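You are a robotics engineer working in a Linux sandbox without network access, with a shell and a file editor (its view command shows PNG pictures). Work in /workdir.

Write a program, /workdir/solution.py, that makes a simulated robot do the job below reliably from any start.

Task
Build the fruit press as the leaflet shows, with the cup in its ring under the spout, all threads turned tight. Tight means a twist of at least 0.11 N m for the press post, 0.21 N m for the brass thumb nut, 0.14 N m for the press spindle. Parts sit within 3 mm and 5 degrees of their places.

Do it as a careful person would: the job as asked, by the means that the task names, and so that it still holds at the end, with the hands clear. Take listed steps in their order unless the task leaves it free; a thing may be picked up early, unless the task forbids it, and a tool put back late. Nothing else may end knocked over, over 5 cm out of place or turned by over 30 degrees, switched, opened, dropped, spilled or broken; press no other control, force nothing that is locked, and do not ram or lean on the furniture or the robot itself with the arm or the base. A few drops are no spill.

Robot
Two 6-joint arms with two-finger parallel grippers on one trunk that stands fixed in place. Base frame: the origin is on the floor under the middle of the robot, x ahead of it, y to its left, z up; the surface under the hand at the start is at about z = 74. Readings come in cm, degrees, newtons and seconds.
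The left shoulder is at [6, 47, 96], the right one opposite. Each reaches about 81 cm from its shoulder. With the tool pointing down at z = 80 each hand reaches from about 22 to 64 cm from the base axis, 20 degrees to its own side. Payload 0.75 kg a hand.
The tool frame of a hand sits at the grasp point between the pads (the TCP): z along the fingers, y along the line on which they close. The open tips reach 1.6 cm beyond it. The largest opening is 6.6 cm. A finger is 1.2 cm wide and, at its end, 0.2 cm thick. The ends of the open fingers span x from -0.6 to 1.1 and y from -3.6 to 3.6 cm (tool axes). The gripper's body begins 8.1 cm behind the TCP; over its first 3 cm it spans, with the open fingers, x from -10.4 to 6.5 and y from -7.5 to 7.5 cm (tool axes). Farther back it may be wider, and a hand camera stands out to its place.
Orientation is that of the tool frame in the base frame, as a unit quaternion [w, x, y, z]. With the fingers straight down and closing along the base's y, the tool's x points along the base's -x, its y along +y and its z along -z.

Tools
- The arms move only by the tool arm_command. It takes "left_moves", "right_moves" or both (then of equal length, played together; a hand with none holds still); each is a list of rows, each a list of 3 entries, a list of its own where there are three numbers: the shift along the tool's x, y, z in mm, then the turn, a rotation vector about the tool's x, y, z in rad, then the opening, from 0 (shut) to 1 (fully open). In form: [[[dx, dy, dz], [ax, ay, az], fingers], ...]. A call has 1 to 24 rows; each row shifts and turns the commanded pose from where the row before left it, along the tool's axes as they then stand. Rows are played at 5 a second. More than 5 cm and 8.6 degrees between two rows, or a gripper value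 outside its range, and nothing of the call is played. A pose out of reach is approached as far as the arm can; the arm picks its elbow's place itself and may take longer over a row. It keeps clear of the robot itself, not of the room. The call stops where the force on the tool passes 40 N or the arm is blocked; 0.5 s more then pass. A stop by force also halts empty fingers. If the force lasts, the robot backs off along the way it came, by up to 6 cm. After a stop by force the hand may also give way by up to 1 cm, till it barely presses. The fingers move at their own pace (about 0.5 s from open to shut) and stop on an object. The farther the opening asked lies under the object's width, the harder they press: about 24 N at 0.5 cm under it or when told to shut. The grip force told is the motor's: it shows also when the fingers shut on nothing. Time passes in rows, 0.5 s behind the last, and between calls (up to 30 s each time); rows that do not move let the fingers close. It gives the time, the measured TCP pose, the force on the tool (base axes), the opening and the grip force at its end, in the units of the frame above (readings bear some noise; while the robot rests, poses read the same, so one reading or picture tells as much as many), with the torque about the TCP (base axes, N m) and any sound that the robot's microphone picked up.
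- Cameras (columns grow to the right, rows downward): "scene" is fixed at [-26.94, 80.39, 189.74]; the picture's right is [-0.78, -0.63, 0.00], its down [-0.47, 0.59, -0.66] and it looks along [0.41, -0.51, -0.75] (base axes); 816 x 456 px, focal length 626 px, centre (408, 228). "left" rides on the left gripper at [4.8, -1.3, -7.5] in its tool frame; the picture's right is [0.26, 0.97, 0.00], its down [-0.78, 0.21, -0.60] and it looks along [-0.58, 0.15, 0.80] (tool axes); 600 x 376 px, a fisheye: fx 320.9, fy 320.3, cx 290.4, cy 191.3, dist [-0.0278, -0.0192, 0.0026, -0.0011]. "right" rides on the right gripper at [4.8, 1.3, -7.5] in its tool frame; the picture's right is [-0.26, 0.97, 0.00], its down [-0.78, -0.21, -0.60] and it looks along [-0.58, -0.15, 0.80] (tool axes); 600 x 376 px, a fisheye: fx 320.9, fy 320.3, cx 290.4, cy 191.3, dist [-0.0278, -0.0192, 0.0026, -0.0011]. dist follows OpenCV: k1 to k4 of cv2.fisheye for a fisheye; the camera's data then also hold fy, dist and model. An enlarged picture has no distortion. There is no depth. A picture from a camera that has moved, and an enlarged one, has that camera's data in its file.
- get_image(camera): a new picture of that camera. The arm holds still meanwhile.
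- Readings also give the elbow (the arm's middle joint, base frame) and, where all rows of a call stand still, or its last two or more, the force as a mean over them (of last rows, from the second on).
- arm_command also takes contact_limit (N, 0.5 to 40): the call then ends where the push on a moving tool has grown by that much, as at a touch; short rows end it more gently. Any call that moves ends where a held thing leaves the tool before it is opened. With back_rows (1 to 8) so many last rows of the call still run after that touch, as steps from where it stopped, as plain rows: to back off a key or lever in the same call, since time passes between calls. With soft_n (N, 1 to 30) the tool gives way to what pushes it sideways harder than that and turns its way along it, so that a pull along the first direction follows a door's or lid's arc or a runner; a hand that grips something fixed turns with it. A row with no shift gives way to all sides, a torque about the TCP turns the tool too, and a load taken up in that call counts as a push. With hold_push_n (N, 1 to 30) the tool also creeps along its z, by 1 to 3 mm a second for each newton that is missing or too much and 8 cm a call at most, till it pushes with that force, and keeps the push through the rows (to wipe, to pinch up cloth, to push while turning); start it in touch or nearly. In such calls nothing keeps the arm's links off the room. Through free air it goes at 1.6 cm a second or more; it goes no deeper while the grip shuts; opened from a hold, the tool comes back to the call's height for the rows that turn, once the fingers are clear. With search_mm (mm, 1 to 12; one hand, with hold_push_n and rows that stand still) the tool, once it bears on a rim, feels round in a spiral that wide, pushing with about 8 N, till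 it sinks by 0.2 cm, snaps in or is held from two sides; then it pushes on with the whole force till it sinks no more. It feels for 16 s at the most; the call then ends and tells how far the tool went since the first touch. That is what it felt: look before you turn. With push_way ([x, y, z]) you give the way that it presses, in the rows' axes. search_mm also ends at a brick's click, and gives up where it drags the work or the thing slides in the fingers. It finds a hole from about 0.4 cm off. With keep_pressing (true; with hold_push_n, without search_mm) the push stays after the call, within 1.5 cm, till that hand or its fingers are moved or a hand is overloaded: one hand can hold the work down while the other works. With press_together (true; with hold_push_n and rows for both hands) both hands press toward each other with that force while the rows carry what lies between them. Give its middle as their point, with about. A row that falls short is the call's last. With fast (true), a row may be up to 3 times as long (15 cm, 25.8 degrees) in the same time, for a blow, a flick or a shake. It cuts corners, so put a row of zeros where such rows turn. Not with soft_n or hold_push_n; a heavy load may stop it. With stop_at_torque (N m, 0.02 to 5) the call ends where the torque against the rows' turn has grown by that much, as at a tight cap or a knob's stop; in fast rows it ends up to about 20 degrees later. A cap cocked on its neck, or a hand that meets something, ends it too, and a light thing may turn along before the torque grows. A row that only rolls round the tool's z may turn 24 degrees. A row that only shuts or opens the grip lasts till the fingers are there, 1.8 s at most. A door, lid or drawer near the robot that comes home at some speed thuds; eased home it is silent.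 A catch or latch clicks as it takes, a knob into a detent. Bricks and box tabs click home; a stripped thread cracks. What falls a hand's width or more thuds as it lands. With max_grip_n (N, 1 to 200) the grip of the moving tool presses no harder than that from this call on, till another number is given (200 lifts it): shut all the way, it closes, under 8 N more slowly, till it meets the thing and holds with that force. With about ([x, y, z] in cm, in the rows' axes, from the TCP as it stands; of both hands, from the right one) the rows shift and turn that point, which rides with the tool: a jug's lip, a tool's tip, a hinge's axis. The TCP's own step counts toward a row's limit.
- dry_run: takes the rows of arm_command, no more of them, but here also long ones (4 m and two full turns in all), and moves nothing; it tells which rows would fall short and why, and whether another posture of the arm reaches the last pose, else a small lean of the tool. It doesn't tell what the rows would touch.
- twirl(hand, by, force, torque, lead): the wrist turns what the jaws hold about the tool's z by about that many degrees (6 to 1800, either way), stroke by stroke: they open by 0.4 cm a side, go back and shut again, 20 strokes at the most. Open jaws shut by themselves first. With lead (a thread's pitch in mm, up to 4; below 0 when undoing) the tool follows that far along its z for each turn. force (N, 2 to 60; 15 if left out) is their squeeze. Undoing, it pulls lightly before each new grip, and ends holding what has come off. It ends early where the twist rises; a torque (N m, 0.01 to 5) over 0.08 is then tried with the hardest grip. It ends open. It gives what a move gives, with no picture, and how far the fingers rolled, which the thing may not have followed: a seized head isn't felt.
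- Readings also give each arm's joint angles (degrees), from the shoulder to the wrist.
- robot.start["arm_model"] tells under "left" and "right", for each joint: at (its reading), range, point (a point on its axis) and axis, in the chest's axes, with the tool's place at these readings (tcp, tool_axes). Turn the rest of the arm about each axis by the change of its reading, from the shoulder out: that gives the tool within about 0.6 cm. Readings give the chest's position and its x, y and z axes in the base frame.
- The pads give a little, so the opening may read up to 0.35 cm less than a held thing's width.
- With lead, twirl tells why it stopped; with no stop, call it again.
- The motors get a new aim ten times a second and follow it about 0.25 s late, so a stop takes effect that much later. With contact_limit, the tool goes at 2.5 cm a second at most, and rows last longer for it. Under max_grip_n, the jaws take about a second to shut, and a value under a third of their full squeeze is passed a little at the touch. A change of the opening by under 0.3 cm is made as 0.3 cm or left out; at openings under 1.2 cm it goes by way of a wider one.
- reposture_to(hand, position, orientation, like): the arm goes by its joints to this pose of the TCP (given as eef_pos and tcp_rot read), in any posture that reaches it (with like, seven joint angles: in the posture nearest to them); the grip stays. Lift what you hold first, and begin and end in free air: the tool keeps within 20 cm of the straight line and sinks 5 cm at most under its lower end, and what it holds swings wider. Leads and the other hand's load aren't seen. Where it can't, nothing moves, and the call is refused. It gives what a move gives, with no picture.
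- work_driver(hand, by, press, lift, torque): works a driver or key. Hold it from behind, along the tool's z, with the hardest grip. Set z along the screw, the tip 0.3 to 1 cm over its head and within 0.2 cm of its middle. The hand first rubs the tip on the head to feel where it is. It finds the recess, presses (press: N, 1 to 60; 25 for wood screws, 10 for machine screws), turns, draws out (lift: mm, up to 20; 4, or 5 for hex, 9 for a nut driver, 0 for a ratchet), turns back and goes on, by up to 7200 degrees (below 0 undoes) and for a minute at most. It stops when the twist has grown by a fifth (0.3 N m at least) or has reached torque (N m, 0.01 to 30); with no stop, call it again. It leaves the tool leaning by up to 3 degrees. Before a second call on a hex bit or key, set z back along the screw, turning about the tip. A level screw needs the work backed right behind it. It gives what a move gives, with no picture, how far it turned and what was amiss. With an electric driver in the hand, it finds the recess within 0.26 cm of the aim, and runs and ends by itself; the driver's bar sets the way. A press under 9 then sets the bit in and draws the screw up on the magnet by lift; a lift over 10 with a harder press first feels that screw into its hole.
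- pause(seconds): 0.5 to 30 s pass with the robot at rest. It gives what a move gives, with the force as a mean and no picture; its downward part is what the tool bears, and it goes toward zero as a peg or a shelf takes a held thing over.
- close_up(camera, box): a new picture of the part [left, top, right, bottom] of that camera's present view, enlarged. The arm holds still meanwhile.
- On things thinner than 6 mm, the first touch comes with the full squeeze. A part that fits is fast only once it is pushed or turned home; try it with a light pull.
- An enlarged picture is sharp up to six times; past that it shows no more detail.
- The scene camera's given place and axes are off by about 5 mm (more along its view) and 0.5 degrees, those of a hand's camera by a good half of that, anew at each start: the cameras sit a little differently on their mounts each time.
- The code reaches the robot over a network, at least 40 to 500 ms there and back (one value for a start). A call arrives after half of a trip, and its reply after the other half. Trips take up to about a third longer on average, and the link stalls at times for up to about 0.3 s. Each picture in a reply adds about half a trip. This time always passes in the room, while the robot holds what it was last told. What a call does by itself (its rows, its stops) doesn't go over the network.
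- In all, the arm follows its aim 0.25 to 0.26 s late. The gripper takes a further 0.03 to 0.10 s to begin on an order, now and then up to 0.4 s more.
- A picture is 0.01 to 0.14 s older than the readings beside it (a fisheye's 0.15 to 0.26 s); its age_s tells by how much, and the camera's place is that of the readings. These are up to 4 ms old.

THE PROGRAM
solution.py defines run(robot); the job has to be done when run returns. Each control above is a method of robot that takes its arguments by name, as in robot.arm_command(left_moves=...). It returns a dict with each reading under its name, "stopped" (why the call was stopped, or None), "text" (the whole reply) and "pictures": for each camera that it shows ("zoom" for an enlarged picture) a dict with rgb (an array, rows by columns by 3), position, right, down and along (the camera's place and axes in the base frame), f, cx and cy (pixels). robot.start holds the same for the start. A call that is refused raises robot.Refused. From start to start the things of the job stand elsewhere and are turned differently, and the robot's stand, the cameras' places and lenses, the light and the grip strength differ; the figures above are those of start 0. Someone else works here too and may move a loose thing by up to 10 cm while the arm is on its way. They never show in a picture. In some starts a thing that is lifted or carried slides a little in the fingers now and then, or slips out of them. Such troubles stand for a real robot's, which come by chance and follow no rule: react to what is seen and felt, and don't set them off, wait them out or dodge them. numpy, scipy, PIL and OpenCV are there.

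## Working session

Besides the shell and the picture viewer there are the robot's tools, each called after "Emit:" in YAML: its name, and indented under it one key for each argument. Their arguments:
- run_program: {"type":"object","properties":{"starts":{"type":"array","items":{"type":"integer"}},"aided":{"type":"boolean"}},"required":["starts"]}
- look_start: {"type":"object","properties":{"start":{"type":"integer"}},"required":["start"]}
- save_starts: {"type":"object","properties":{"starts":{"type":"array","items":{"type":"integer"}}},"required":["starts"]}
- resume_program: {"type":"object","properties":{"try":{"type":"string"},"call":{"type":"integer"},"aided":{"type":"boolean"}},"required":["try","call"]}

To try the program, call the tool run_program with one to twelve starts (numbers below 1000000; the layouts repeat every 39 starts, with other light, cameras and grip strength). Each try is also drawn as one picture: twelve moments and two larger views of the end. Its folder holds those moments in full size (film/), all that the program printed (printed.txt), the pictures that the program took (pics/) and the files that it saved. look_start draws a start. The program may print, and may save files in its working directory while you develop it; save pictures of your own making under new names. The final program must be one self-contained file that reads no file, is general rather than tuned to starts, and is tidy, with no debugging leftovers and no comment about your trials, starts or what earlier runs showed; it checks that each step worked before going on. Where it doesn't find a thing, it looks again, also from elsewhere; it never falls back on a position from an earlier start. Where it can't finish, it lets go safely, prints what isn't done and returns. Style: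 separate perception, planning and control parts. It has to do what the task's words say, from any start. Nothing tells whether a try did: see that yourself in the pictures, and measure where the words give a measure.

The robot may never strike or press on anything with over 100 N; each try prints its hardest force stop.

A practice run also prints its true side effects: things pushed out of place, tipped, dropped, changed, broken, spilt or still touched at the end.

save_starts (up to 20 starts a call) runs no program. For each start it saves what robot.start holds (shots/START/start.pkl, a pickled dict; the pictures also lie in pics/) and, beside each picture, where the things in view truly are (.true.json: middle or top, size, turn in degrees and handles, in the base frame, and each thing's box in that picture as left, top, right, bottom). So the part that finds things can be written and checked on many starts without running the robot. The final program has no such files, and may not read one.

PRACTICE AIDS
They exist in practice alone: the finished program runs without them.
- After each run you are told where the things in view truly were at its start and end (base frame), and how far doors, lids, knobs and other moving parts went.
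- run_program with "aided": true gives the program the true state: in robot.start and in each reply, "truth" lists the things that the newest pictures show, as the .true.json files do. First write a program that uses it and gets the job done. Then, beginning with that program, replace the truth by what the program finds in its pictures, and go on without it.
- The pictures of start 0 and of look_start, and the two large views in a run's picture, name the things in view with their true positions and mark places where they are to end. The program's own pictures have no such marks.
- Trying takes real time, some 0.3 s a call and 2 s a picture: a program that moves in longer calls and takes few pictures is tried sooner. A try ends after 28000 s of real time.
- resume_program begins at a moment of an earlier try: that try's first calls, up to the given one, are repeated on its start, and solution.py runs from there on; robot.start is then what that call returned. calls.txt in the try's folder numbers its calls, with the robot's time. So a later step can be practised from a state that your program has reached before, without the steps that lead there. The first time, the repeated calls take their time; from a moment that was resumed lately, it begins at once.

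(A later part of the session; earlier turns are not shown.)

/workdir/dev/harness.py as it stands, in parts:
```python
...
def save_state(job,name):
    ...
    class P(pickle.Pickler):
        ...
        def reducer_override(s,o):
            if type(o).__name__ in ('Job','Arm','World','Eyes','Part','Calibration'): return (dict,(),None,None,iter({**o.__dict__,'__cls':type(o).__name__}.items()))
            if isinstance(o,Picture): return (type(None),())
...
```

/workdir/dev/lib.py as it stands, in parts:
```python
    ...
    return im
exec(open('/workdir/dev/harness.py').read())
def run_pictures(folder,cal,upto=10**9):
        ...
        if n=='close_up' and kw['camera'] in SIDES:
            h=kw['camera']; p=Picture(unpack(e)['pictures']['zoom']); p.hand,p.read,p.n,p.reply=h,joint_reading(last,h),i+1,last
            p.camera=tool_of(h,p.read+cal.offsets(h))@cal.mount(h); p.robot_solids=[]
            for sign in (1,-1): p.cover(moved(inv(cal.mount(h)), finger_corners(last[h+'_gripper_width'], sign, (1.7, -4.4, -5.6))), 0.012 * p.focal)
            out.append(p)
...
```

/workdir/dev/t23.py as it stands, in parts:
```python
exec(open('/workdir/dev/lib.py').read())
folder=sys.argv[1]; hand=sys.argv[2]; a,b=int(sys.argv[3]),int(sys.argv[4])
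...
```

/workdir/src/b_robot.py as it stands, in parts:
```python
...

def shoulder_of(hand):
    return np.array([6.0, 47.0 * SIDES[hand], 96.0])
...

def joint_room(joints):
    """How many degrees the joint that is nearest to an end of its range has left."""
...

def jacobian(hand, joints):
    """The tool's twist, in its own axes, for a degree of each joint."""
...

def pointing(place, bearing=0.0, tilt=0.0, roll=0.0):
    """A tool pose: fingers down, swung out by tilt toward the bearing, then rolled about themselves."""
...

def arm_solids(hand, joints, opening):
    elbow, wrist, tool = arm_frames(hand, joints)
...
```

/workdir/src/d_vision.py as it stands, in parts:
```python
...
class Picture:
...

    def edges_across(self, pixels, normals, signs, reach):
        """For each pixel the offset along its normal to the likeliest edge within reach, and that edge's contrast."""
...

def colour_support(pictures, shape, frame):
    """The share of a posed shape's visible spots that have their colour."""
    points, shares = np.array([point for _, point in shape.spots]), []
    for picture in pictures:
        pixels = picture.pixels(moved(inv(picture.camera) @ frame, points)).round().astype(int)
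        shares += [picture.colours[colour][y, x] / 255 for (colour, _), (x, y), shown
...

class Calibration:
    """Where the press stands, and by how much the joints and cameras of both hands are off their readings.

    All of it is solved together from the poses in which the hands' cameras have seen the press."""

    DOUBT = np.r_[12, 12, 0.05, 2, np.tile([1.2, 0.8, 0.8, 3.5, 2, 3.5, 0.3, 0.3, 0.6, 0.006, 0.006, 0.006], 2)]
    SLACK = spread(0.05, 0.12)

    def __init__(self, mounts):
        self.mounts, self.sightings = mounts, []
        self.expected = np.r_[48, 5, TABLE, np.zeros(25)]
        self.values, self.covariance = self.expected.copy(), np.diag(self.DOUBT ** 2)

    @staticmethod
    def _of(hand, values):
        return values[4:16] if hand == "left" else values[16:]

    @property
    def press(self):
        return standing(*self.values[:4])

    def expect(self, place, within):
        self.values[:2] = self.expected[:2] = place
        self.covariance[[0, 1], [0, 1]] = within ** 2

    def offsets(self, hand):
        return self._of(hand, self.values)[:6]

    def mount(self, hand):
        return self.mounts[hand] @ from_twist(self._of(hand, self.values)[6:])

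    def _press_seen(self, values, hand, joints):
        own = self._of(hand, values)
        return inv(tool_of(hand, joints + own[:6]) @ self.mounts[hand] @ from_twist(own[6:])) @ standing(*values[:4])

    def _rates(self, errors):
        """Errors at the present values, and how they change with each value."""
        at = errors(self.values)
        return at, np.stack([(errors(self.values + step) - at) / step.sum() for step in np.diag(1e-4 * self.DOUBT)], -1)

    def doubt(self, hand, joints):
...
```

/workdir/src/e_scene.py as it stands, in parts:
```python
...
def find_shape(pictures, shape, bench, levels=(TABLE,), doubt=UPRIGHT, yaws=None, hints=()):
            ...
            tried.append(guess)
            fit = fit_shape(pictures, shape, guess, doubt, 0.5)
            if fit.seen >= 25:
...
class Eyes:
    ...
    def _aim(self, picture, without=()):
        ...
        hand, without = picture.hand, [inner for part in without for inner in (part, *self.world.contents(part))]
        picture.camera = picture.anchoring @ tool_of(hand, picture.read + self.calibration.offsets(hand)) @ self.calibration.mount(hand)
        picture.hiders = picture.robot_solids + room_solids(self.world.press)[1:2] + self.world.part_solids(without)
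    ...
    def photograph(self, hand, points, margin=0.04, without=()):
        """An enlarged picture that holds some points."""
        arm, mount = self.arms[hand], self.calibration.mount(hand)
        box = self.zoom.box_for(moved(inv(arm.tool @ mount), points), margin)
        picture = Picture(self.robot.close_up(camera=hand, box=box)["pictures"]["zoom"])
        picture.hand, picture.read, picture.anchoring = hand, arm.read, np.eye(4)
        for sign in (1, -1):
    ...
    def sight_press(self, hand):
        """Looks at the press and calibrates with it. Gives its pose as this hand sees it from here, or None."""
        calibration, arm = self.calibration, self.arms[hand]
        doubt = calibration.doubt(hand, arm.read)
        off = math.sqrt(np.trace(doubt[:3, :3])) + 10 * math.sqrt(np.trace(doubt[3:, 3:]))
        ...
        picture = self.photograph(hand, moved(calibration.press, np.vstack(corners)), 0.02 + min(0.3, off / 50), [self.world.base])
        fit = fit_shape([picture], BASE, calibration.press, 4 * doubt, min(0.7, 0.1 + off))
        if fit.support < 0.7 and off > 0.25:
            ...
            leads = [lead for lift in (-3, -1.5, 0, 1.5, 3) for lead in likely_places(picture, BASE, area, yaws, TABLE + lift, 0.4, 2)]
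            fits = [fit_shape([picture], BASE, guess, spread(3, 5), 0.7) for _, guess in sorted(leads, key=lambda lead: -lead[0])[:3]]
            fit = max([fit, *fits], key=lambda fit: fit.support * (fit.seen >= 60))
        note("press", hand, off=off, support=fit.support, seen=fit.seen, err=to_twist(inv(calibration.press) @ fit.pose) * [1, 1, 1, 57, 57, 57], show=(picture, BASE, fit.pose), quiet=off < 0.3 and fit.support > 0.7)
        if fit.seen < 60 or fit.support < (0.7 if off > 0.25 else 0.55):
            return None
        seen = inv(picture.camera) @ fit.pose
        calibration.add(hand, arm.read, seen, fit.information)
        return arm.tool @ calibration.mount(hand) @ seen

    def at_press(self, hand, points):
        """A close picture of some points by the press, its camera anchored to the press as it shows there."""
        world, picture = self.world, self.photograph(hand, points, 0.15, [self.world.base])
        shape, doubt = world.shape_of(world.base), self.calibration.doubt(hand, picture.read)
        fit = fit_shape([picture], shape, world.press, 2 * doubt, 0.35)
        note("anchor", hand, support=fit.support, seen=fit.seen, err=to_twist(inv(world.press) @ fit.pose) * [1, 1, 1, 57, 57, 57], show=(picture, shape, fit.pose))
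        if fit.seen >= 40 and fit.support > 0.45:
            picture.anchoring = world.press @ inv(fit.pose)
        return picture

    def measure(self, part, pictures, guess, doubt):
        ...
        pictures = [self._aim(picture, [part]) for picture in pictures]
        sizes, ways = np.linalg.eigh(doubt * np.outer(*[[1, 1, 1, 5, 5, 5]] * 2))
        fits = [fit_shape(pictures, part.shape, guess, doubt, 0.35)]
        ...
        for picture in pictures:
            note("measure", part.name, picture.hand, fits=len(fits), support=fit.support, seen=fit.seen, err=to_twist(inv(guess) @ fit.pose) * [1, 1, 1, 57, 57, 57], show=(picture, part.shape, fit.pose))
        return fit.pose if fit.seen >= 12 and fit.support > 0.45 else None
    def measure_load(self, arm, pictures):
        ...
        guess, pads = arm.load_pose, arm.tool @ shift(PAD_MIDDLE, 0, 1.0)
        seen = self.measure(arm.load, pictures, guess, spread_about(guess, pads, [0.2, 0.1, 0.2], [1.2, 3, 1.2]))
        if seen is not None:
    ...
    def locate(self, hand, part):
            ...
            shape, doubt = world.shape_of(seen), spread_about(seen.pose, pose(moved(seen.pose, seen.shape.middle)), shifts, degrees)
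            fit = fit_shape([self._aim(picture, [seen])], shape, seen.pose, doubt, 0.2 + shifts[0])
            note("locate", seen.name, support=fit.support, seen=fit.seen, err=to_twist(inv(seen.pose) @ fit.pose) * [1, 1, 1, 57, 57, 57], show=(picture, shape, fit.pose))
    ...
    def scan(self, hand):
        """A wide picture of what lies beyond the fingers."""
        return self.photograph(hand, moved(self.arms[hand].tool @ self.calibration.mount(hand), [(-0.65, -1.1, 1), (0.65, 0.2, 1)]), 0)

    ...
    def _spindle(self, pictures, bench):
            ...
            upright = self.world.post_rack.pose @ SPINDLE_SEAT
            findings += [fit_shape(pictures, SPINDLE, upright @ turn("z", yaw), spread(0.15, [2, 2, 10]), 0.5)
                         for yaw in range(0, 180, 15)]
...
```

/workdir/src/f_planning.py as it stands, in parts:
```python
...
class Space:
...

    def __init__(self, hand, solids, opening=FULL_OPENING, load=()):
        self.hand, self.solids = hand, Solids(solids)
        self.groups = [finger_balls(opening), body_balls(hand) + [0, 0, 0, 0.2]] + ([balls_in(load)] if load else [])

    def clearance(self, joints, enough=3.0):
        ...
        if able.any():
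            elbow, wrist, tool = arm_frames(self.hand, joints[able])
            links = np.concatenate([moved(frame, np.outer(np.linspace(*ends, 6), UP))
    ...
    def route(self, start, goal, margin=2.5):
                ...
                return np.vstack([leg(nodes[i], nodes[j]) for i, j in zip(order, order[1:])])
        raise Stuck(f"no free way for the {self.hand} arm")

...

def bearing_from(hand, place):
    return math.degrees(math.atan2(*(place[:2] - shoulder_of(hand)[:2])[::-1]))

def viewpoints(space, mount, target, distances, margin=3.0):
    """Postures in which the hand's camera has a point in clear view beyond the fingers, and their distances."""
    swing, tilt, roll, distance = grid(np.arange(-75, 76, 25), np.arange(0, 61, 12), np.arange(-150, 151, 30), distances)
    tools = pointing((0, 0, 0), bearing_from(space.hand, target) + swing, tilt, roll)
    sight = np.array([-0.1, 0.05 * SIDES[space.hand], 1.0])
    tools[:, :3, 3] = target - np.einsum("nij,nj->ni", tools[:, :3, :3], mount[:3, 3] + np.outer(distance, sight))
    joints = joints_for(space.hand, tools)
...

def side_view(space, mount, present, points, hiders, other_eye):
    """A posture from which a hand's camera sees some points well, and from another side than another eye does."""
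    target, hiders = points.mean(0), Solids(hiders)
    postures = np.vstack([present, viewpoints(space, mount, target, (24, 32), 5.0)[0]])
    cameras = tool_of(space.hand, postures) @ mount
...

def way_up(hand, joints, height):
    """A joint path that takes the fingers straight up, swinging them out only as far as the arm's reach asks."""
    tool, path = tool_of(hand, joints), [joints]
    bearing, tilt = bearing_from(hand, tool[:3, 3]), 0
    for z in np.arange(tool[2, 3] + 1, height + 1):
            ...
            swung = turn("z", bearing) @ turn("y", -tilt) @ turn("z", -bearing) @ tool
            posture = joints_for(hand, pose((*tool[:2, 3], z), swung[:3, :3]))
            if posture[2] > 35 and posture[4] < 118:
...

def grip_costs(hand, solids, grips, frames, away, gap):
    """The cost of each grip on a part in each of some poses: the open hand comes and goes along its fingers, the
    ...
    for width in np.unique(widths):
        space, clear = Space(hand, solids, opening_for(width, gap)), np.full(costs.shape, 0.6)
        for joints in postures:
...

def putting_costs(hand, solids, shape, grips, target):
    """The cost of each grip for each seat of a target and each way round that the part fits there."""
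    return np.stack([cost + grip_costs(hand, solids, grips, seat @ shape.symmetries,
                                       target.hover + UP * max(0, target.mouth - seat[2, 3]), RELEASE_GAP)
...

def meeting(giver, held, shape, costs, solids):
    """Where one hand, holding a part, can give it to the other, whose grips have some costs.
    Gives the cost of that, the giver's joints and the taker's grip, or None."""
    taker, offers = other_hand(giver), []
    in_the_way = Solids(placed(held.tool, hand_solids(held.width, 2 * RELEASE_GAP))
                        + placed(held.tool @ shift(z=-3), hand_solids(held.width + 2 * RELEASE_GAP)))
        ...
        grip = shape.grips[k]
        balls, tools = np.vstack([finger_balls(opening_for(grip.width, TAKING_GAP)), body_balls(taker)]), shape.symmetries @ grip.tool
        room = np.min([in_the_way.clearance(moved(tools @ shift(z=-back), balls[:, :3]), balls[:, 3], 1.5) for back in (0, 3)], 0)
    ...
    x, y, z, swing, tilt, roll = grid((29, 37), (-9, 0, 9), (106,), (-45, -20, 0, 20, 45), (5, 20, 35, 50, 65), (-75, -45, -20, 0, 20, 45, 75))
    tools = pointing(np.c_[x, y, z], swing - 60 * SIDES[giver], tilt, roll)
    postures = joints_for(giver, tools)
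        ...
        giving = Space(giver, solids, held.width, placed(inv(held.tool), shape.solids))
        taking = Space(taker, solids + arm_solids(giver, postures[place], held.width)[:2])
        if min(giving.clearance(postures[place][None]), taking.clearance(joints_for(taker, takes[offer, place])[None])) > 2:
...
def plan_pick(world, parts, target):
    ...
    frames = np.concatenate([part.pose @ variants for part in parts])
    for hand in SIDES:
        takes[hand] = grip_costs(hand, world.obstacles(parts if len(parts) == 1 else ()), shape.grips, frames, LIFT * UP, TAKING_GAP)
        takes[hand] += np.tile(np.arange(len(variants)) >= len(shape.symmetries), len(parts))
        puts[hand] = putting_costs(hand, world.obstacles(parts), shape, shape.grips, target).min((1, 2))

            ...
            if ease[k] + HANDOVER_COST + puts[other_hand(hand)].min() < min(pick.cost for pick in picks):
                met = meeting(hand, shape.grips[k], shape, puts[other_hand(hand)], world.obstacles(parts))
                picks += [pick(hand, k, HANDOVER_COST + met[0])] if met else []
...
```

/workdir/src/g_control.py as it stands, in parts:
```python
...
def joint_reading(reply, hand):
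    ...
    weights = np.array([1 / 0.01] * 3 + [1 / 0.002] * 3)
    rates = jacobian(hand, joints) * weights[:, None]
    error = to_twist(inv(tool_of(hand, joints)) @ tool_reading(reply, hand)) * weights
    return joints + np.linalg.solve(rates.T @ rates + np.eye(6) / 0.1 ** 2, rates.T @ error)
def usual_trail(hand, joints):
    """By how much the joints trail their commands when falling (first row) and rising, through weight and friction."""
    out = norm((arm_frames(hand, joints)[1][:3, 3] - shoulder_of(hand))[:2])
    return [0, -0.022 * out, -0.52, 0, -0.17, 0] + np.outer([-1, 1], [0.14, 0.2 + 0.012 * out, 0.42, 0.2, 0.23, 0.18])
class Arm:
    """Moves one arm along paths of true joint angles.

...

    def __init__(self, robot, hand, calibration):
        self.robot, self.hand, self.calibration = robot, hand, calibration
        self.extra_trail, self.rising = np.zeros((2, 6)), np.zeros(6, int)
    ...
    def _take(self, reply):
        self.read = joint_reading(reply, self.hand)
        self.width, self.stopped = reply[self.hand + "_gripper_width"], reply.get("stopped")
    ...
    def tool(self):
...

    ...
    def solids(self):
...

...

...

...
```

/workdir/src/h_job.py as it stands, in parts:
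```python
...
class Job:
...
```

View /tmp/m.png

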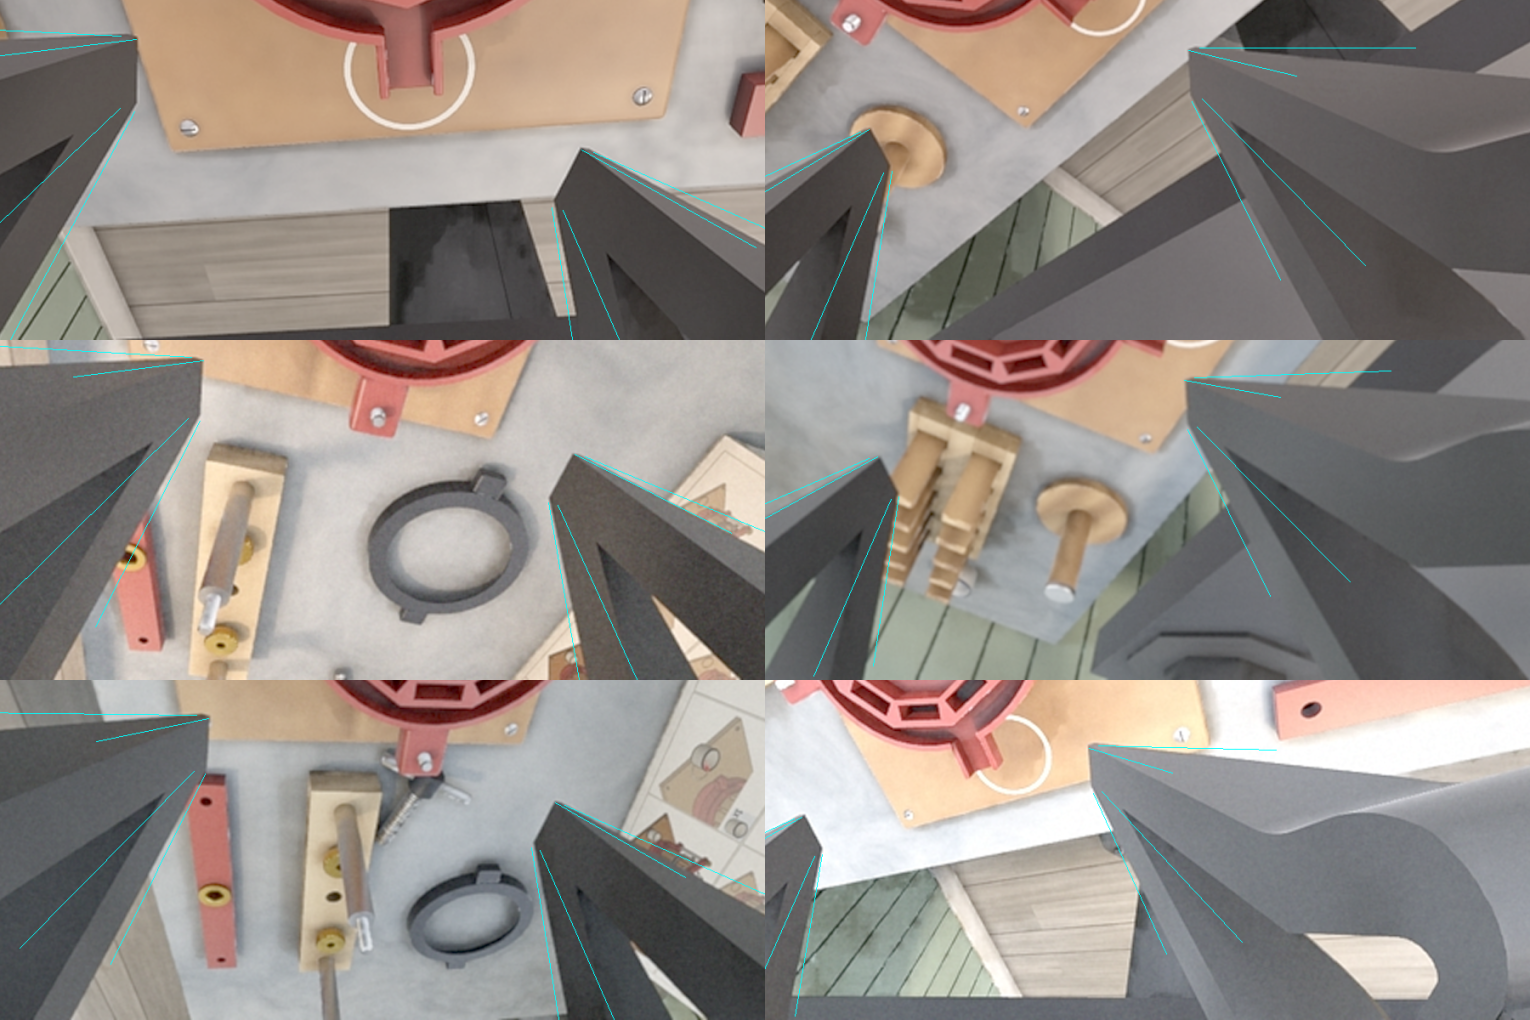

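```bash
cd /workdir
python - <<'EOF'
p='src/b_robot.py'; s=open(p).read()
a=s.index("def shoulder_of("); b=s.index("def joint_room(")
s=s[:a]+'''class Chain:
    """The build of one arm. Its joints, its camera and its stand may be off their drawing by a little."""

    def __init__(self, hand, mount):
        self.hand, self.side, self.stated_mount = hand, SIDES[hand], mount
        self.adjust(np.zeros(18))

    def adjust(self, errors):
        self.offsets, self.mount = errors[:6], self.stated_mount @ from_twist(errors[6:12])
        self.stand = shift(6.0, 47.0 * self.side, 96.0) @ from_twist(errors[12:])
        return self

    def frames(self, joints):
        """The poses of elbow, wrist and tool for joint readings, which may be stacked."""
        side, q = self.side, np.moveaxis(joints + self.offsets, -1, 0)
        elbow = self.stand @ turn("z", -side * q[0]) @ turn("y", q[1] + ELBOW_BEND) @ shift(z=UPPER_ARM)
        wrist = elbow @ turn("y", q[2] - ELBOW_BEND) @ shift(z=FOREARM)
        return elbow, wrist, wrist @ turn("z", -side * q[3]) @ turn("y", q[4]) @ standing(0, 0, HAND_LENGTH, -side * q[5])

    def tool(self, joints):
        return self.frames(joints)[2]

    def camera(self, joints):
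        return self.tool(joints) @ self.mount

    def joints_for(self, tool):
        """Joint readings for tool poses, elbow up and wrist bent down; NaN where the arm is too short."""
        side, tool = self.side, inv(self.stand) @ tool
        x, y, z = np.moveaxis(tool[..., :3, 3] - HAND_LENGTH * tool[..., :3, 2], -1, 0)
        cosine = (x * x + y * y + z * z - UPPER_ARM ** 2 - FOREARM ** 2) / (2 * UPPER_ARM * FOREARM)
        bend = np.arccos(np.where(np.abs(cosine) <= 1, cosine, np.nan))
        rise = np.arctan2(np.hypot(x, y), z) - np.arctan2(FOREARM * np.sin(bend), UPPER_ARM + FOREARM * np.cos(bend))
        swing = np.arctan2(y, x)
        rest = turn("y", -np.degrees(rise + bend)) @ turn("z", -np.degrees(swing)) @ tool
        joints = [-side * swing, rise, bend, -side * np.arctan2(rest[..., 1, 2], rest[..., 0, 2]),
                  np.arccos(rest[..., 2, 2].clip(-1, 1)), -side * np.arctan2(rest[..., 2, 1], -rest[..., 2, 0])]
        return np.degrees(np.stack(joints, -1)) + [0, -ELBOW_BEND, ELBOW_BEND, 0, 0, 0] - self.offsets

    def jacobian(self, joints):
        """The tool's twist, in its own axes, for a degree of each joint."""
        return to_twist(inv(self.tool(joints)) @ self.tool(joints + 0.01 * np.eye(6))).T / 0.01

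    def bearing_to(self, place):
        return math.degrees(math.atan2(*(place[:2] - self.stand[:2, 3])[::-1]))

    def solids(self, joints, opening):
        elbow, wrist, tool = self.frames(joints)
        return [tube(5.0, (-UPPER_ARM, 3), frame=elbow), tube(3.6, (-FOREARM, 3), frame=wrist),
                *placed(tool, hand_solids(opening))]


DRAWN = {hand: Chain(hand, np.eye(4)) for hand in SIDES}


'''+s[b:]
a=s.index("def jacobian(hand"); b=s.index("def pointing("); s=s[:a]+s[b:]
a=s.index("def arm_solids("); s=s[:a]
open(p,'w').write(s)

p='src/d_vision.py'; s=open(p).read()
a=s.index("    def edges_across("); b=s.index("def colour_support(")
s=s[:a]+'''    def profiles(self, pixels, normals, signs, steps):
        """Along the normal of each pixel: how steeply the light changes, and the contrast where that peaks."""
        profile = 0
        for aside in (-1.5, 0, 1.5):
            at = (pixels + aside * normals[:, ::-1] * [1, -1])[:, None] + normals[:, None] * steps[:, None]
            profile = profile + cv2.remap(self.light, at.astype(np.float32), None, cv2.INTER_LINEAR,
                                          borderMode=cv2.BORDER_REPLICATE) / 3
        slope = np.gradient(profile, steps[1] - steps[0], axis=1)
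        strength = np.where(signs[:, None] * slope[..., 0] < 0, 0, norm(slope, axis=2))
        peak = np.zeros(strength.shape, bool)
        peak[:, 1:-1] = (strength[:, 1:-1] >= strength[:, 2:]) & (strength[:, 1:-1] >= strength[:, :-2])
        return strength, peak * strength / np.sqrt(profile.mean(2) + 0.02) * 64

    def edges_across(self, pixels, normals, signs, reach):
        """For each pixel the offset along its normal to the likeliest edge within reach, and that edge's contrast."""
        steps = np.arange(-reach - 0.5, reach + 0.51, 0.5)
        strength, contrast = self.profiles(pixels, normals, signs, steps)
        best = (np.sqrt(contrast) * np.exp(-0.8 * (steps / reach) ** 2)).argmax(1).clip(1, len(steps) - 2)
        before, at, after = (strength[np.arange(len(pixels)), best + k] for k in (-1, 0, 1))
        offsets = steps[best] + (0.25 * (before - after) / np.minimum(before - 2 * at + after, -1e-6)).clip(-0.5, 0.5)
        return offsets, contrast[np.arange(len(pixels)), best]


def sureness(contrast):
    return ((contrast - 2) / 6).clip(0, 1)


def projected(pictures, shape, frame):
    """The visible edges of a posed shape: for each picture their pixels, normals and signs, and for all of them
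    how they move along their normals with a twist of the shape."""
    outlines, rates = [], [np.zeros((0, 6))]
    for picture in pictures:
        view = inv(picture.camera) @ frame
        points, ways, signs = shape.outline(inv(view)[:3, 3])
        shown = picture.shows(frame, points, shape.solids)
        if shown.any():
            points, local = points[shown], moved(view, points[shown])
            pixels = picture.pixels(local)
            along = picture.pixels(local + 0.01 * ways[shown] @ view[:3, :3].T) - pixels
            normals = along[:, ::-1] * [1, -1] / (norm(along, axis=1, keepdims=True) + 1e-12)
            pull = np.c_[normals, -(normals * local[:, :2]).sum(1) / local[:, 2]] * picture.focal / local[:, 2:] @ view[:3, :3]
            outlines.append((picture, pixels, normals, signs[shown]))
            rates.append(np.c_[pull, np.cross(points, pull)])
    return outlines, np.vstack(rates)


def likely_twists(pictures, shape, guess, doubt, count):
    """Draws twists of a guessed pose from their covariance and breeds those that put most edges on the pictures'."""
    outlines, rates = projected(pictures, shape, guess)
    if len(rates) < 8:
        return [np.zeros(6)]
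    scatter = math.sqrt(np.einsum("ni,ij,nj->n", rates, doubt, rates).mean())
    reach, random = int(min(150, 4 * scatter + 6)), np.random.default_rng(0)
    merit = np.vstack([np.sqrt(sureness(picture.profiles(*outline, np.arange(-reach, reach + 1.0))[1]))
                       for picture, *outline in outlines]).astype(np.float32)
    chosen = random.permutation(len(rates))[:220]
    rates, gaps = rates[chosen], cv2.distanceTransform
    merit, prior, metric = merit[chosen], inv(doubt), rates.T @ rates / len(rates)
    twists = np.vstack([np.zeros(6), 1.3 * random.multivariate_normal(np.zeros(6), doubt, 3000)])
    for blur in np.geomspace(max(2.0, scatter / 3.5), 1.5, 4):
        soft = np.max([np.roll(merit, k, 1) * (1 - (k / (1.8 * blur)) ** 2) for k in range(-int(1.8 * blur), int(1.8 * blur) + 1)], 0)
        soft -= 0.7 * soft.mean(1, keepdims=True)
        columns = (twists @ rates.T + reach + 0.5).astype(int).clip(0, 2 * reach)
        scores = soft[np.arange(len(rates)), columns].mean(1) - np.einsum("ni,ij,nj->n", twists, prior, twists) / 250
        best = twists[np.argsort(-scores)[:60]]
        steps = random.multivariate_normal(np.zeros(6), inv(4 * prior + 10 * metric / blur ** 2), (24, len(best)))
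        twists = np.vstack([best, *(best + steps)])
    distinct = [best[0]]
    for twist in best:
        if len(distinct) < count and all((twist - other) @ metric @ (twist - other) > 6 for other in distinct):
            distinct.append(twist)
    return distinct


def refine(pictures, shape, guess, prior, frame):
    """Moves a shape from a pose that is nearly right till its edges lie on the pictures'."""
    for reach in (6, 4.5, 3.5, 2.5, 2):
        outlines, rates = projected(pictures, shape, frame)
        if not outlines:
            return Fit(frame, np.zeros((6, 6)), 0.0, 0)
        offsets, contrast = np.hstack([picture.edges_across(*outline, reach) for picture, *outline in outlines])
        twist, known = np.zeros(6), to_twist(inv(guess) @ frame)
        for width in (0.7, 0.45, 0.3):
            trust = sureness(contrast) / (1 + ((offsets - rates @ twist) / (width * reach)) ** 2) ** 2 / (0.45 * reach) ** 2
            information = rates.T @ (rates * trust[:, None])
            twist = np.linalg.solve(information + prior, rates.T @ (trust * offsets) - prior @ known)
        frame = frame @ from_twist(twist)
    agreeing = np.sqrt(sureness(contrast)) * np.exp(-0.5 * ((offsets - rates @ twist) / 0.8) ** 2)
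    return Fit(frame, information, agreeing.mean(), len(offsets))


def fit_shape(pictures, shape, guess, doubt):
    """The pose in which a shape agrees best with some pictures, given a guess and the covariance of its twist."""
    prior = inv(doubt)

    def merit(fit):
        twist = to_twist(inv(guess) @ fit.pose)
        return fit.support - twist @ prior @ twist / 250

    fits = []
    for twist in likely_twists(pictures, shape, guess, doubt, 3):
        if not fits or max(fit.support for fit in fits) < 0.8:
            fits.append(refine(pictures, shape, guess, prior, guess @ from_twist(twist)))
    return max(fits, key=merit)


'''.replace("    rates, gaps = rates[chosen], cv2.distanceTransform\n    merit, prior, metric = merit[chosen], inv(doubt), rates.T @ rates / len(rates)","    rates, merit = rates[chosen], merit[chosen]\n    prior, metric = inv(doubt), rates.T @ rates / len(rates)")+s[b:]
a=s.index("class Calibration:")
s=s[:a]+'''class Calibration:
    """Where the press stands, and by how much both arms are off their drawing.

    All of it is solved together from the poses in which the hands' cameras have seen the press."""

    DOUBT = np.r_[12, 12, 0.03, 2, np.tile([1.2, 0.6, 0.6, 3.5, 2, 3.5, 0.3, 0.3, 0.6, 0.005, 0.005, 0.005,
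                                            0.25, 0.3, 0.2, 0.005, 0.005, 0.002], 2)]
    OWN = {"left": slice(4, 22), "right": slice(22, 40)}
    SLACK = spread(0.05, 0.1)

    def __init__(self, mounts):
        self.chains, self.sightings = {hand: Chain(hand, mount) for hand, mount in mounts.items()}, []
        self.expected = np.r_[48, 5, TABLE, np.zeros(37)]
        self.values, self.covariance = self.expected.copy(), np.diag(self.DOUBT ** 2)

    @property
    def press(self):
        return standing(*self.values[:4])

    def expect(self, place, within):
        self.values[:2] = self.expected[:2] = place
        self.covariance[[0, 1], [0, 1]] = within ** 2

    def _misses(self, hand, joints, seen):
        """How far off the press is expected from where a camera sees it, and how that changes with each value."""
        chain, own = Chain(hand, self.chains[hand].stated_mount), self.OWN[hand]

        def miss(values):
            return to_twist(inv(chain.adjust(values[own]).camera(joints) @ seen) @ standing(*values[:4]))

        at, steps = miss(self.values), np.diag(1e-4 * self.DOUBT)
        rates = np.zeros(at.shape + self.values.shape)
        for k in np.r_[0:4, own]:
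            rates[..., k] = (miss(self.values + steps[k]) - at) / steps[k, k]
        return at, rates

    def doubt(self, hand, joints):
        """The covariance of the press's pose, as a hand's camera will see it at these joint readings."""
        seen = inv(self.chains[hand].camera(joints)) @ self.press
        rates, carry = self._misses(hand, joints, seen)[1], adjoint(inv(seen))
        return rates @ self.covariance @ rates.T + carry @ self.SLACK @ carry.T

    def add(self, hand, joints, seen, information):
        """Takes in a sighting, in place of those from much the same posture."""
        carry = adjoint(inv(seen))
        noise = inv(information / 4 + inv(spread(10, 30))) + carry @ self.SLACK @ carry.T
        self.sightings = [s for s in self.sightings if s.hand != hand or np.abs(s.joints - joints).max() > 3]
        self.sightings.append(Sighting(hand, joints, seen, np.linalg.cholesky(inv(noise)).T))
        groups = [(hand, *(np.array([s[k] for s in self.sightings if s.hand == hand]) for k in (1, 2, 3)))
                  for hand in sorted({s.hand for s in self.sightings})]
        for softness in (np.inf, 8.0, 4.0):
            misses = [(whitening, *self._misses(hand, joints, seen)) for hand, joints, seen, whitening in groups]
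            at = np.vstack([np.einsum("nij,nj->ni", whitening, miss) for whitening, miss, _ in misses])
            rates = np.vstack([whitening @ rates for whitening, _, rates in misses])
            trust = 1 / (1 + (at ** 2).sum(1) / softness ** 2)
            self.covariance = inv(np.einsum("n,nij,nik->jk", trust, rates, rates) + np.diag(self.DOUBT ** -2.0))
            self.values = self.values - self.covariance @ (np.einsum("n,nij,ni->j", trust, rates, at)
                                                           + (self.values - self.expected) / self.DOUBT ** 2)
        for hand, chain in self.chains.items():
            chain.adjust(self.values[self.OWN[hand]])


'''
open(p,'w').write(s)

import re
p='src/e_scene.py'; s=open(p).read()
s=s.replace("fit_shape(pictures, shape, guess, doubt, 0.5)","fit_shape(pictures, shape, guess, doubt)")
s=s.replace("picture.anchoring @ tool_of(hand, picture.read + self.calibration.offsets(hand)) @ self.calibration.mount(hand)","picture.anchored if picture.anchored is not None else self.arms[hand].chain.camera(picture.joints)")
s=s.replace("picture.hand, picture.read, picture.anchoring = hand, arm.read, np.eye(4)","picture.hand, picture.joints, picture.anchored = hand, arm.joints, None")
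s=s.replace("arm, mount = self.arms[hand], self.calibration.mount(hand)","arm, mount = self.arms[hand], self.arms[hand].chain.mount")
s=s.replace("calibration.doubt(hand, arm.read)","calibration.doubt(hand, arm.joints)")
s=s.replace("fit = fit_shape([picture], BASE, calibration.press, 4 * doubt, min(0.7, 0.1 + off))","fit = fit_shape([picture], BASE, calibration.press, 2 * doubt)")
s=s.replace("fit_shape([picture], BASE, guess, spread(3, 5), 0.7)","fit_shape([picture], BASE, guess, spread(1, 3))")
s=s.replace("""        seen = inv(picture.camera) @ fit.pose
        calibration.add(hand, arm.read, seen, fit.information)
        return arm.tool @ calibration.mount(hand) @ seen
""","""        calibration.add(hand, arm.joints, inv(picture.camera) @ fit.pose, fit.information)
        return True
""").replace("Gives its pose as this hand sees it from here, or None.","Tells whether it was seen.").replace("(0.7 if off > 0.25 else 0.55):\n            return None","(0.7 if off > 0.25 else 0.55):\n            return False")
s=s.replace("self.calibration.doubt(hand, picture.read)","self.calibration.doubt(hand, picture.joints)").replace("fit_shape([picture], shape, world.press, 2 * doubt, 0.35)","fit_shape([picture], shape, world.press, 3 * doubt)")
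s=s.replace("""            picture.anchoring = world.press @ inv(fit.pose)
""","""            seen = inv(picture.camera) @ fit.pose
            if fit.support > 0.6:
                self.calibration.add(hand, picture.joints, seen, fit.information)
            picture.anchored = inv(seen)
""")
s=s.replace("picture.camera = picture.anchored if picture.anchored is not None else self.arms[hand].chain.camera(picture.joints)","picture.camera = self.arms[hand].chain.camera(picture.joints) if picture.anchored is None else self.world.press @ picture.anchored")
a=s.index("        sizes, ways = np.linalg.eigh"); b=s.index("        for picture in pictures:\n            note(\"measure\"")
s=s[:a]+"        fit = fit_shape(pictures, part.shape, guess, doubt)\n"+s[b:]
s=s.replace("fits=len(fits), ","").replace("doubt, 0.2 + shifts[0])","doubt)").replace("spread(0.15, [2, 2, 10]), 0.5)","spread(0.15, [2, 2, 10]))")
s=s.replace("self.arms[hand].tool @ self.calibration.mount(hand)","self.arms[hand].chain.camera(self.arms[hand].joints)")
s=s.replace("[0.2, 0.1, 0.2], [1.2, 3, 1.2]","[0.25, 0.1, 0.25], [1.2, 3, 1.2]")
open(p,'w').write(s)

def conv(s):
    s=re.sub(r"tool_of\((self\.hand|space\.hand|arm\.hand|hand|giver|taker), ",lambda m:{'self.hand':'self.chain','space.hand':'space.chain','arm.hand':'arm.chain','hand':'chain','giver':'giver','taker':'taker'}[m[1]]+".tool(",s)
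    s=re.sub(r"joints_for\((self\.hand|space\.hand|arm\.hand|taker\.hand|hand|giver|taker), ",lambda m:{'self.hand':'self.chain','space.hand':'space.chain','arm.hand':'arm.chain','taker.hand':'taker.chain','hand':'chain','giver':'giver','taker':'taker'}[m[1]]+".joints_for(",s)
    return s
p='src/f_planning.py'; s=conv(open(p).read())
s=s.replace("""def __init__(self, hand, solids, opening=FULL_OPENING, load=()):
        self.hand, self.solids = hand, Solids(solids)""","""def __init__(self, chain, solids, opening=FULL_OPENING, load=()):
        self.chain, self.solids = chain, Solids(solids)""").replace("body_balls(hand) + [0","body_balls(chain.hand) + [0").replace("arm_frames(self.hand, joints[able])","self.chain.frames(joints[able])").replace("the {self.hand} arm","the {self.chain.hand} arm")
a=s.index("def bearing_from("); b=s.index("def viewpoints("); s=s[:a]+s[b:]
s=s.replace("def viewpoints(space, mount, target","def viewpoints(space, target").replace("bearing_from(space.hand, target)","space.chain.bearing_to(target)").replace("SIDES[space.hand]","space.chain.side").replace("mount[:3, 3] + np.outer","space.chain.mount[:3, 3] + np.outer")
s=s.replace("def side_view(space, mount, present","def side_view(space, present").replace("viewpoints(space, mount, target","viewpoints(space, target").replace("space.chain.tool(postures) @ mount","space.chain.camera(postures)")
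s=s.replace("def way_up(hand,","def way_up(chain,").replace("bearing_from(hand, tool[:3, 3])","chain.bearing_to(tool[:3, 3])")
s=s.replace("    return chain.joints_for(pointing(shoulder_of(hand) + [24, -6 * SIDES[hand], 22], -14 * SIDES[hand], 10))","    return DRAWN[hand].joints_for(pointing((30, 41 * SIDES[hand], 118), -14 * SIDES[hand], 10))")
s=s.replace("def grip_costs(hand,","def grip_costs(chain,").replace("Space(hand, solids, opening_for","Space(chain, solids, opening_for").replace("def putting_costs(hand,","def putting_costs(chain,").replace("cost + grip_costs(hand,","cost + grip_costs(chain,")
s=s.replace("def meeting(giver, held,","def meeting(giver, taker, held,").replace("    taker, offers = other_hand(giver), []\n","    offers = []\n").replace("body_balls(taker)","body_balls(taker.hand)").replace("SIDES[giver]","giver.side").replace("arm_solids(giver, postures[place], held.width)","giver.solids(postures[place], held.width)")
s=s.replace("    for hand in SIDES:\n        takes[hand] = grip_costs(hand,","    chains = world.calibration.chains\n    for hand, chain in chains.items():\n        takes[hand] = grip_costs(chain,").replace("putting_costs(hand, world","putting_costs(chain, world").replace("meeting(hand, shape","meeting(chains[hand], chains[other_hand(hand)], shape")
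open(p,'w').write(s)

p='src/g_control.py'; s=open(p).read()
s=s.replace("jacobian(hand, joints)","DRAWN[hand].jacobian(joints)").replace("inv(tool_of(hand, joints))","inv(DRAWN[hand].tool(joints))").replace("(arm_frames(hand, joints)[1][:3, 3] - shoulder_of(hand))[:2]","(DRAWN[hand].frames(joints)[1] - DRAWN[hand].stand)[:2, 3]")
s=s.replace("tool_of(self.hand, command)","DRAWN[self.hand].tool(command)").replace("tool_of(self.hand, commands)","DRAWN[self.hand].tool(commands)").replace("joints_for(self.hand, self.sent)","DRAWN[self.hand].joints_for(self.sent)")
s=conv(s)
s=s.replace("def __init__(self, robot, hand, calibration):\n        self.robot, self.hand, self.calibration = robot, hand, calibration","def __init__(self, robot, chain):\n        self.robot, self.chain, self.hand = robot, chain, chain.hand")
s=s.replace("""    @property
    def joints(self):
        return self.read + self.calibration.offsets(self.hand)

""","").replace("self.read","self.joints").replace("arm_solids(self.hand, self.joints, self.width)","self.chain.solids(self.joints, self.width)").replace("postures - self.calibration.offsets(self.hand)","postures").replace("along paths of true joint angles","along joint paths")
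s=s.replace("def _trail(self, read):\n        return usual_trail(self.hand, read)","def _trail(self, joints):\n        return usual_trail(self.hand, joints)")
open(p,'w').write(s)

p='src/h_job.py'; s=open(p).read()
s=s.replace("{hand: Arm(robot, hand, self.calibration) for hand in SIDES}","{hand: Arm(robot, chain) for hand, chain in self.calibration.chains.items()}")
s=s.replace("Space(arm.hand,","Space(arm.chain,").replace("Space(other.hand,","Space(other.chain,").replace("way_up(arm.hand,","way_up(arm.chain,").replace("viewpoints(self.space(arm), calibration.mount(hand), ","viewpoints(self.space(arm), ").replace("-tool_of(hand, postures)","-arm.chain.tool(postures)")
s=s.replace("        mount = self.calibration.mount(arm.hand)\n        postures, far = viewpoints(self.space(arm), mount, ","        postures, far = viewpoints(self.space(arm), ").replace("(tools @ mount)","(tools @ arm.chain.mount)").replace("joints_for(hand, planned","arm.chain.joints_for(planned")
s=s.replace("putting_costs(taker.hand,","putting_costs(taker.chain,").replace("putting_costs(arm.hand,","putting_costs(arm.chain,").replace("meeting(giver.hand,","meeting(giver.chain, taker.chain,")
s=s.replace("mount, coming = self.calibration.mount(other.hand), arm_solids(arm.hand, joints, arm.width)","coming = arm.chain.solids(joints, arm.width)").replace("(tool_of(arm.hand, joints) @ self.calibration.mount(arm.hand))[:3, 3]","arm.chain.camera(joints)[:3, 3]").replace("side_view(space, mount, ","side_view(space, ")
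open(p,'w').write(conv(s))

p='dev/lib.py'; s=open(p).read()
s=s.replace("p.hand,p.read,p.n,p.reply=","p.hand,p.joints,p.n,p.reply=").replace("p.camera=tool_of(h,p.read+cal.offsets(h))@cal.mount(h); p.robot_solids=[]","p.camera=cal.chains[h].camera(p.joints); p.robot_solids=[]; p.anchored=None; p.loads=[]").replace("inv(cal.mount(h))","inv(cal.chains[h].mount)")
s+='''
def calibrated(name):
    mounts,press,S=pickle.load(open('/workdir/dev/sight2.pkl','rb'))[name]; cal=Calibration(mounts); cal.expect(press[:2,3],2)
    for s in S: cal.add(*s[:4])
    return cal
'''
open(p,'w').write(s)
p='dev/harness.py'; s=open(p).read()
s=s.replace("'Part','Calibration')","'Part','Calibration','Chain')"); open(p,'w').write(s)
p='dev/t23.py'; s=open(p).read(); s=s.replace("joints_for(hand,","DRAWN[hand].joints_for("); open(p,'w').write(s)
EOF
grep -n "tool_of\|arm_frames\|shoulder_of\|calibration.mount\|\.offsets(\|arm_solids\|joints_for(hand\|\.read\b" src/*.py
export OMP_NUM_THREADS=1 OPENBLAS_NUM_THREADS=1; cat > dev/t30.py <<'EOF'
exec(open('/workdir/dev/lib.py').read())
t=time.time(); cal=calibrated('23'); print(time.time()-t,len(cal.sightings),cal.values)
mounts,press,S=pickle.load(open('/workdir/dev/sight2.pkl','rb'))['23']; c2=Calibration(mounts); c2.expect(press[:2,3],2)
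for s in S[:14]+S[18:20]+S[30:31]:
    D=c2.doubt(s[0],s[1]); e=c2._misses(*s[:3])[0]; print(s[0][0],s[5],adjoint(shift(z=-7))@e*[1,1,1,57,57,57],'maha %.1f'%(e@inv(D)@e)**.5); c2.add(*s[:4])
P=run_pictures('runs/016_start23',cal)+run_pictures('runs/018_start23',cal); rng=np.random.default_rng(1)
for sd in ((0.3,0.7),(1,3)):
  ok=[];t=time.time()
  for p in P[:14:2]+[p for p in P[-22:] if p.hand=='right']:
    ref=fit_shape([p],BASE,cal.press,spread(.1,.2))
    for k in range(3):
        D=spread_about(cal.press,cal.press@shift(z=7),*sd); f=fit_shape([p],BASE,ref.pose@from_twist(rng.multivariate_normal(np.zeros(6),D)),D); ok.append((ref.support,f.support,gap_between(ref.pose@shift(z=7),f.pose@shift(z=7))[0]))
  ok=np.array(ok); print(sd,(time.time()-t)/len(ok)*.75,(ok[:,2]<0.12).mean(),ok[ok[:,2]>=.12].tolist().__len__(),ok[ok[:,2]>=.12][:8])
EOF
python dev/t30.py
```

```text
1.0480468273162842 23 [45.56  4.85 74.01 -0.12 -1.49 -0.04 -0.23  5.28  1.17  2.07  0.35 -0.14  0.9  -0.    0.   -0.    0.02  0.4  -0.11 -0.    0.    0.   -0.87 -0.31 -0.08  2.81  1.51 -0.33 -0.05 -0.23  0.24 -0.    0.01
  0.   -0.02 -0.4  -0.12  0.    0.   -0.  ]
l 6 [-1.45 -1.14 -0.59 -3.56  4.8   3.21] maha 2.0
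l 9 [-1.14 -0.13 -0.04  0.08  0.52  0.26] maha 2.4
l 11 [ 0.48  0.02  0.09  0.24 -0.27  0.45] maha 1.6
l 15 [-0.11 -0.06 -0.    0.38 -0.14 -0.48] maha 4.0
l 17 [-0.05 -0.11  0.07 -0.05 -0.17 -0.03] maha 1.5
l 20 [-0.05  0.11 -0.2   0.15 -0.26 -0.23] maha 2.9
l 22 [ 0.11 -0.13  0.14 -0.29  0.02 -0.22] maha 3.3
r 27 [-2.41 -1.63 -0.29  0.74  3.32 -0.75] maha 2.3
r 29 [-0.01 -0.16 -0.21 -0.26 -0.16  0.01] maha 1.7
r 33 [-0.01  0.   -0.01  0.29 -0.79  0.16] maha 3.1
r 35 [0.12 0.26 0.29 0.5  0.02 0.15] maha 1.7
r 38 [-0.03  0.03 -0.01  0.08 -0.08 -0.08] maha 1.0
r 41 [-0.07  0.05  0.    0.14  0.3  -0.14] maha 3.1
r 43 [ 0.    0.02  0.13  0.11 -0.16  0.16] maha 1.6
l 9 [ 0.09 -0.15  0.01 -0.19  0.09  0.02] maha 2.5
r 10 [-0.04 -0.05 -0.09  0.05  0.03  0.1 ] maha 1.6
l 10 [-0.01 -0.02  0.07 -0.17 -0.03 -0.07] maha 1.7
(0.3, 0.7) 0.03838630517323812 1.0 0 []
(1, 3) 0.0500866969426473 0.9555555555555556 2 [[0.77 0.31 0.78]
 [0.57 0.14 0.59]]
```

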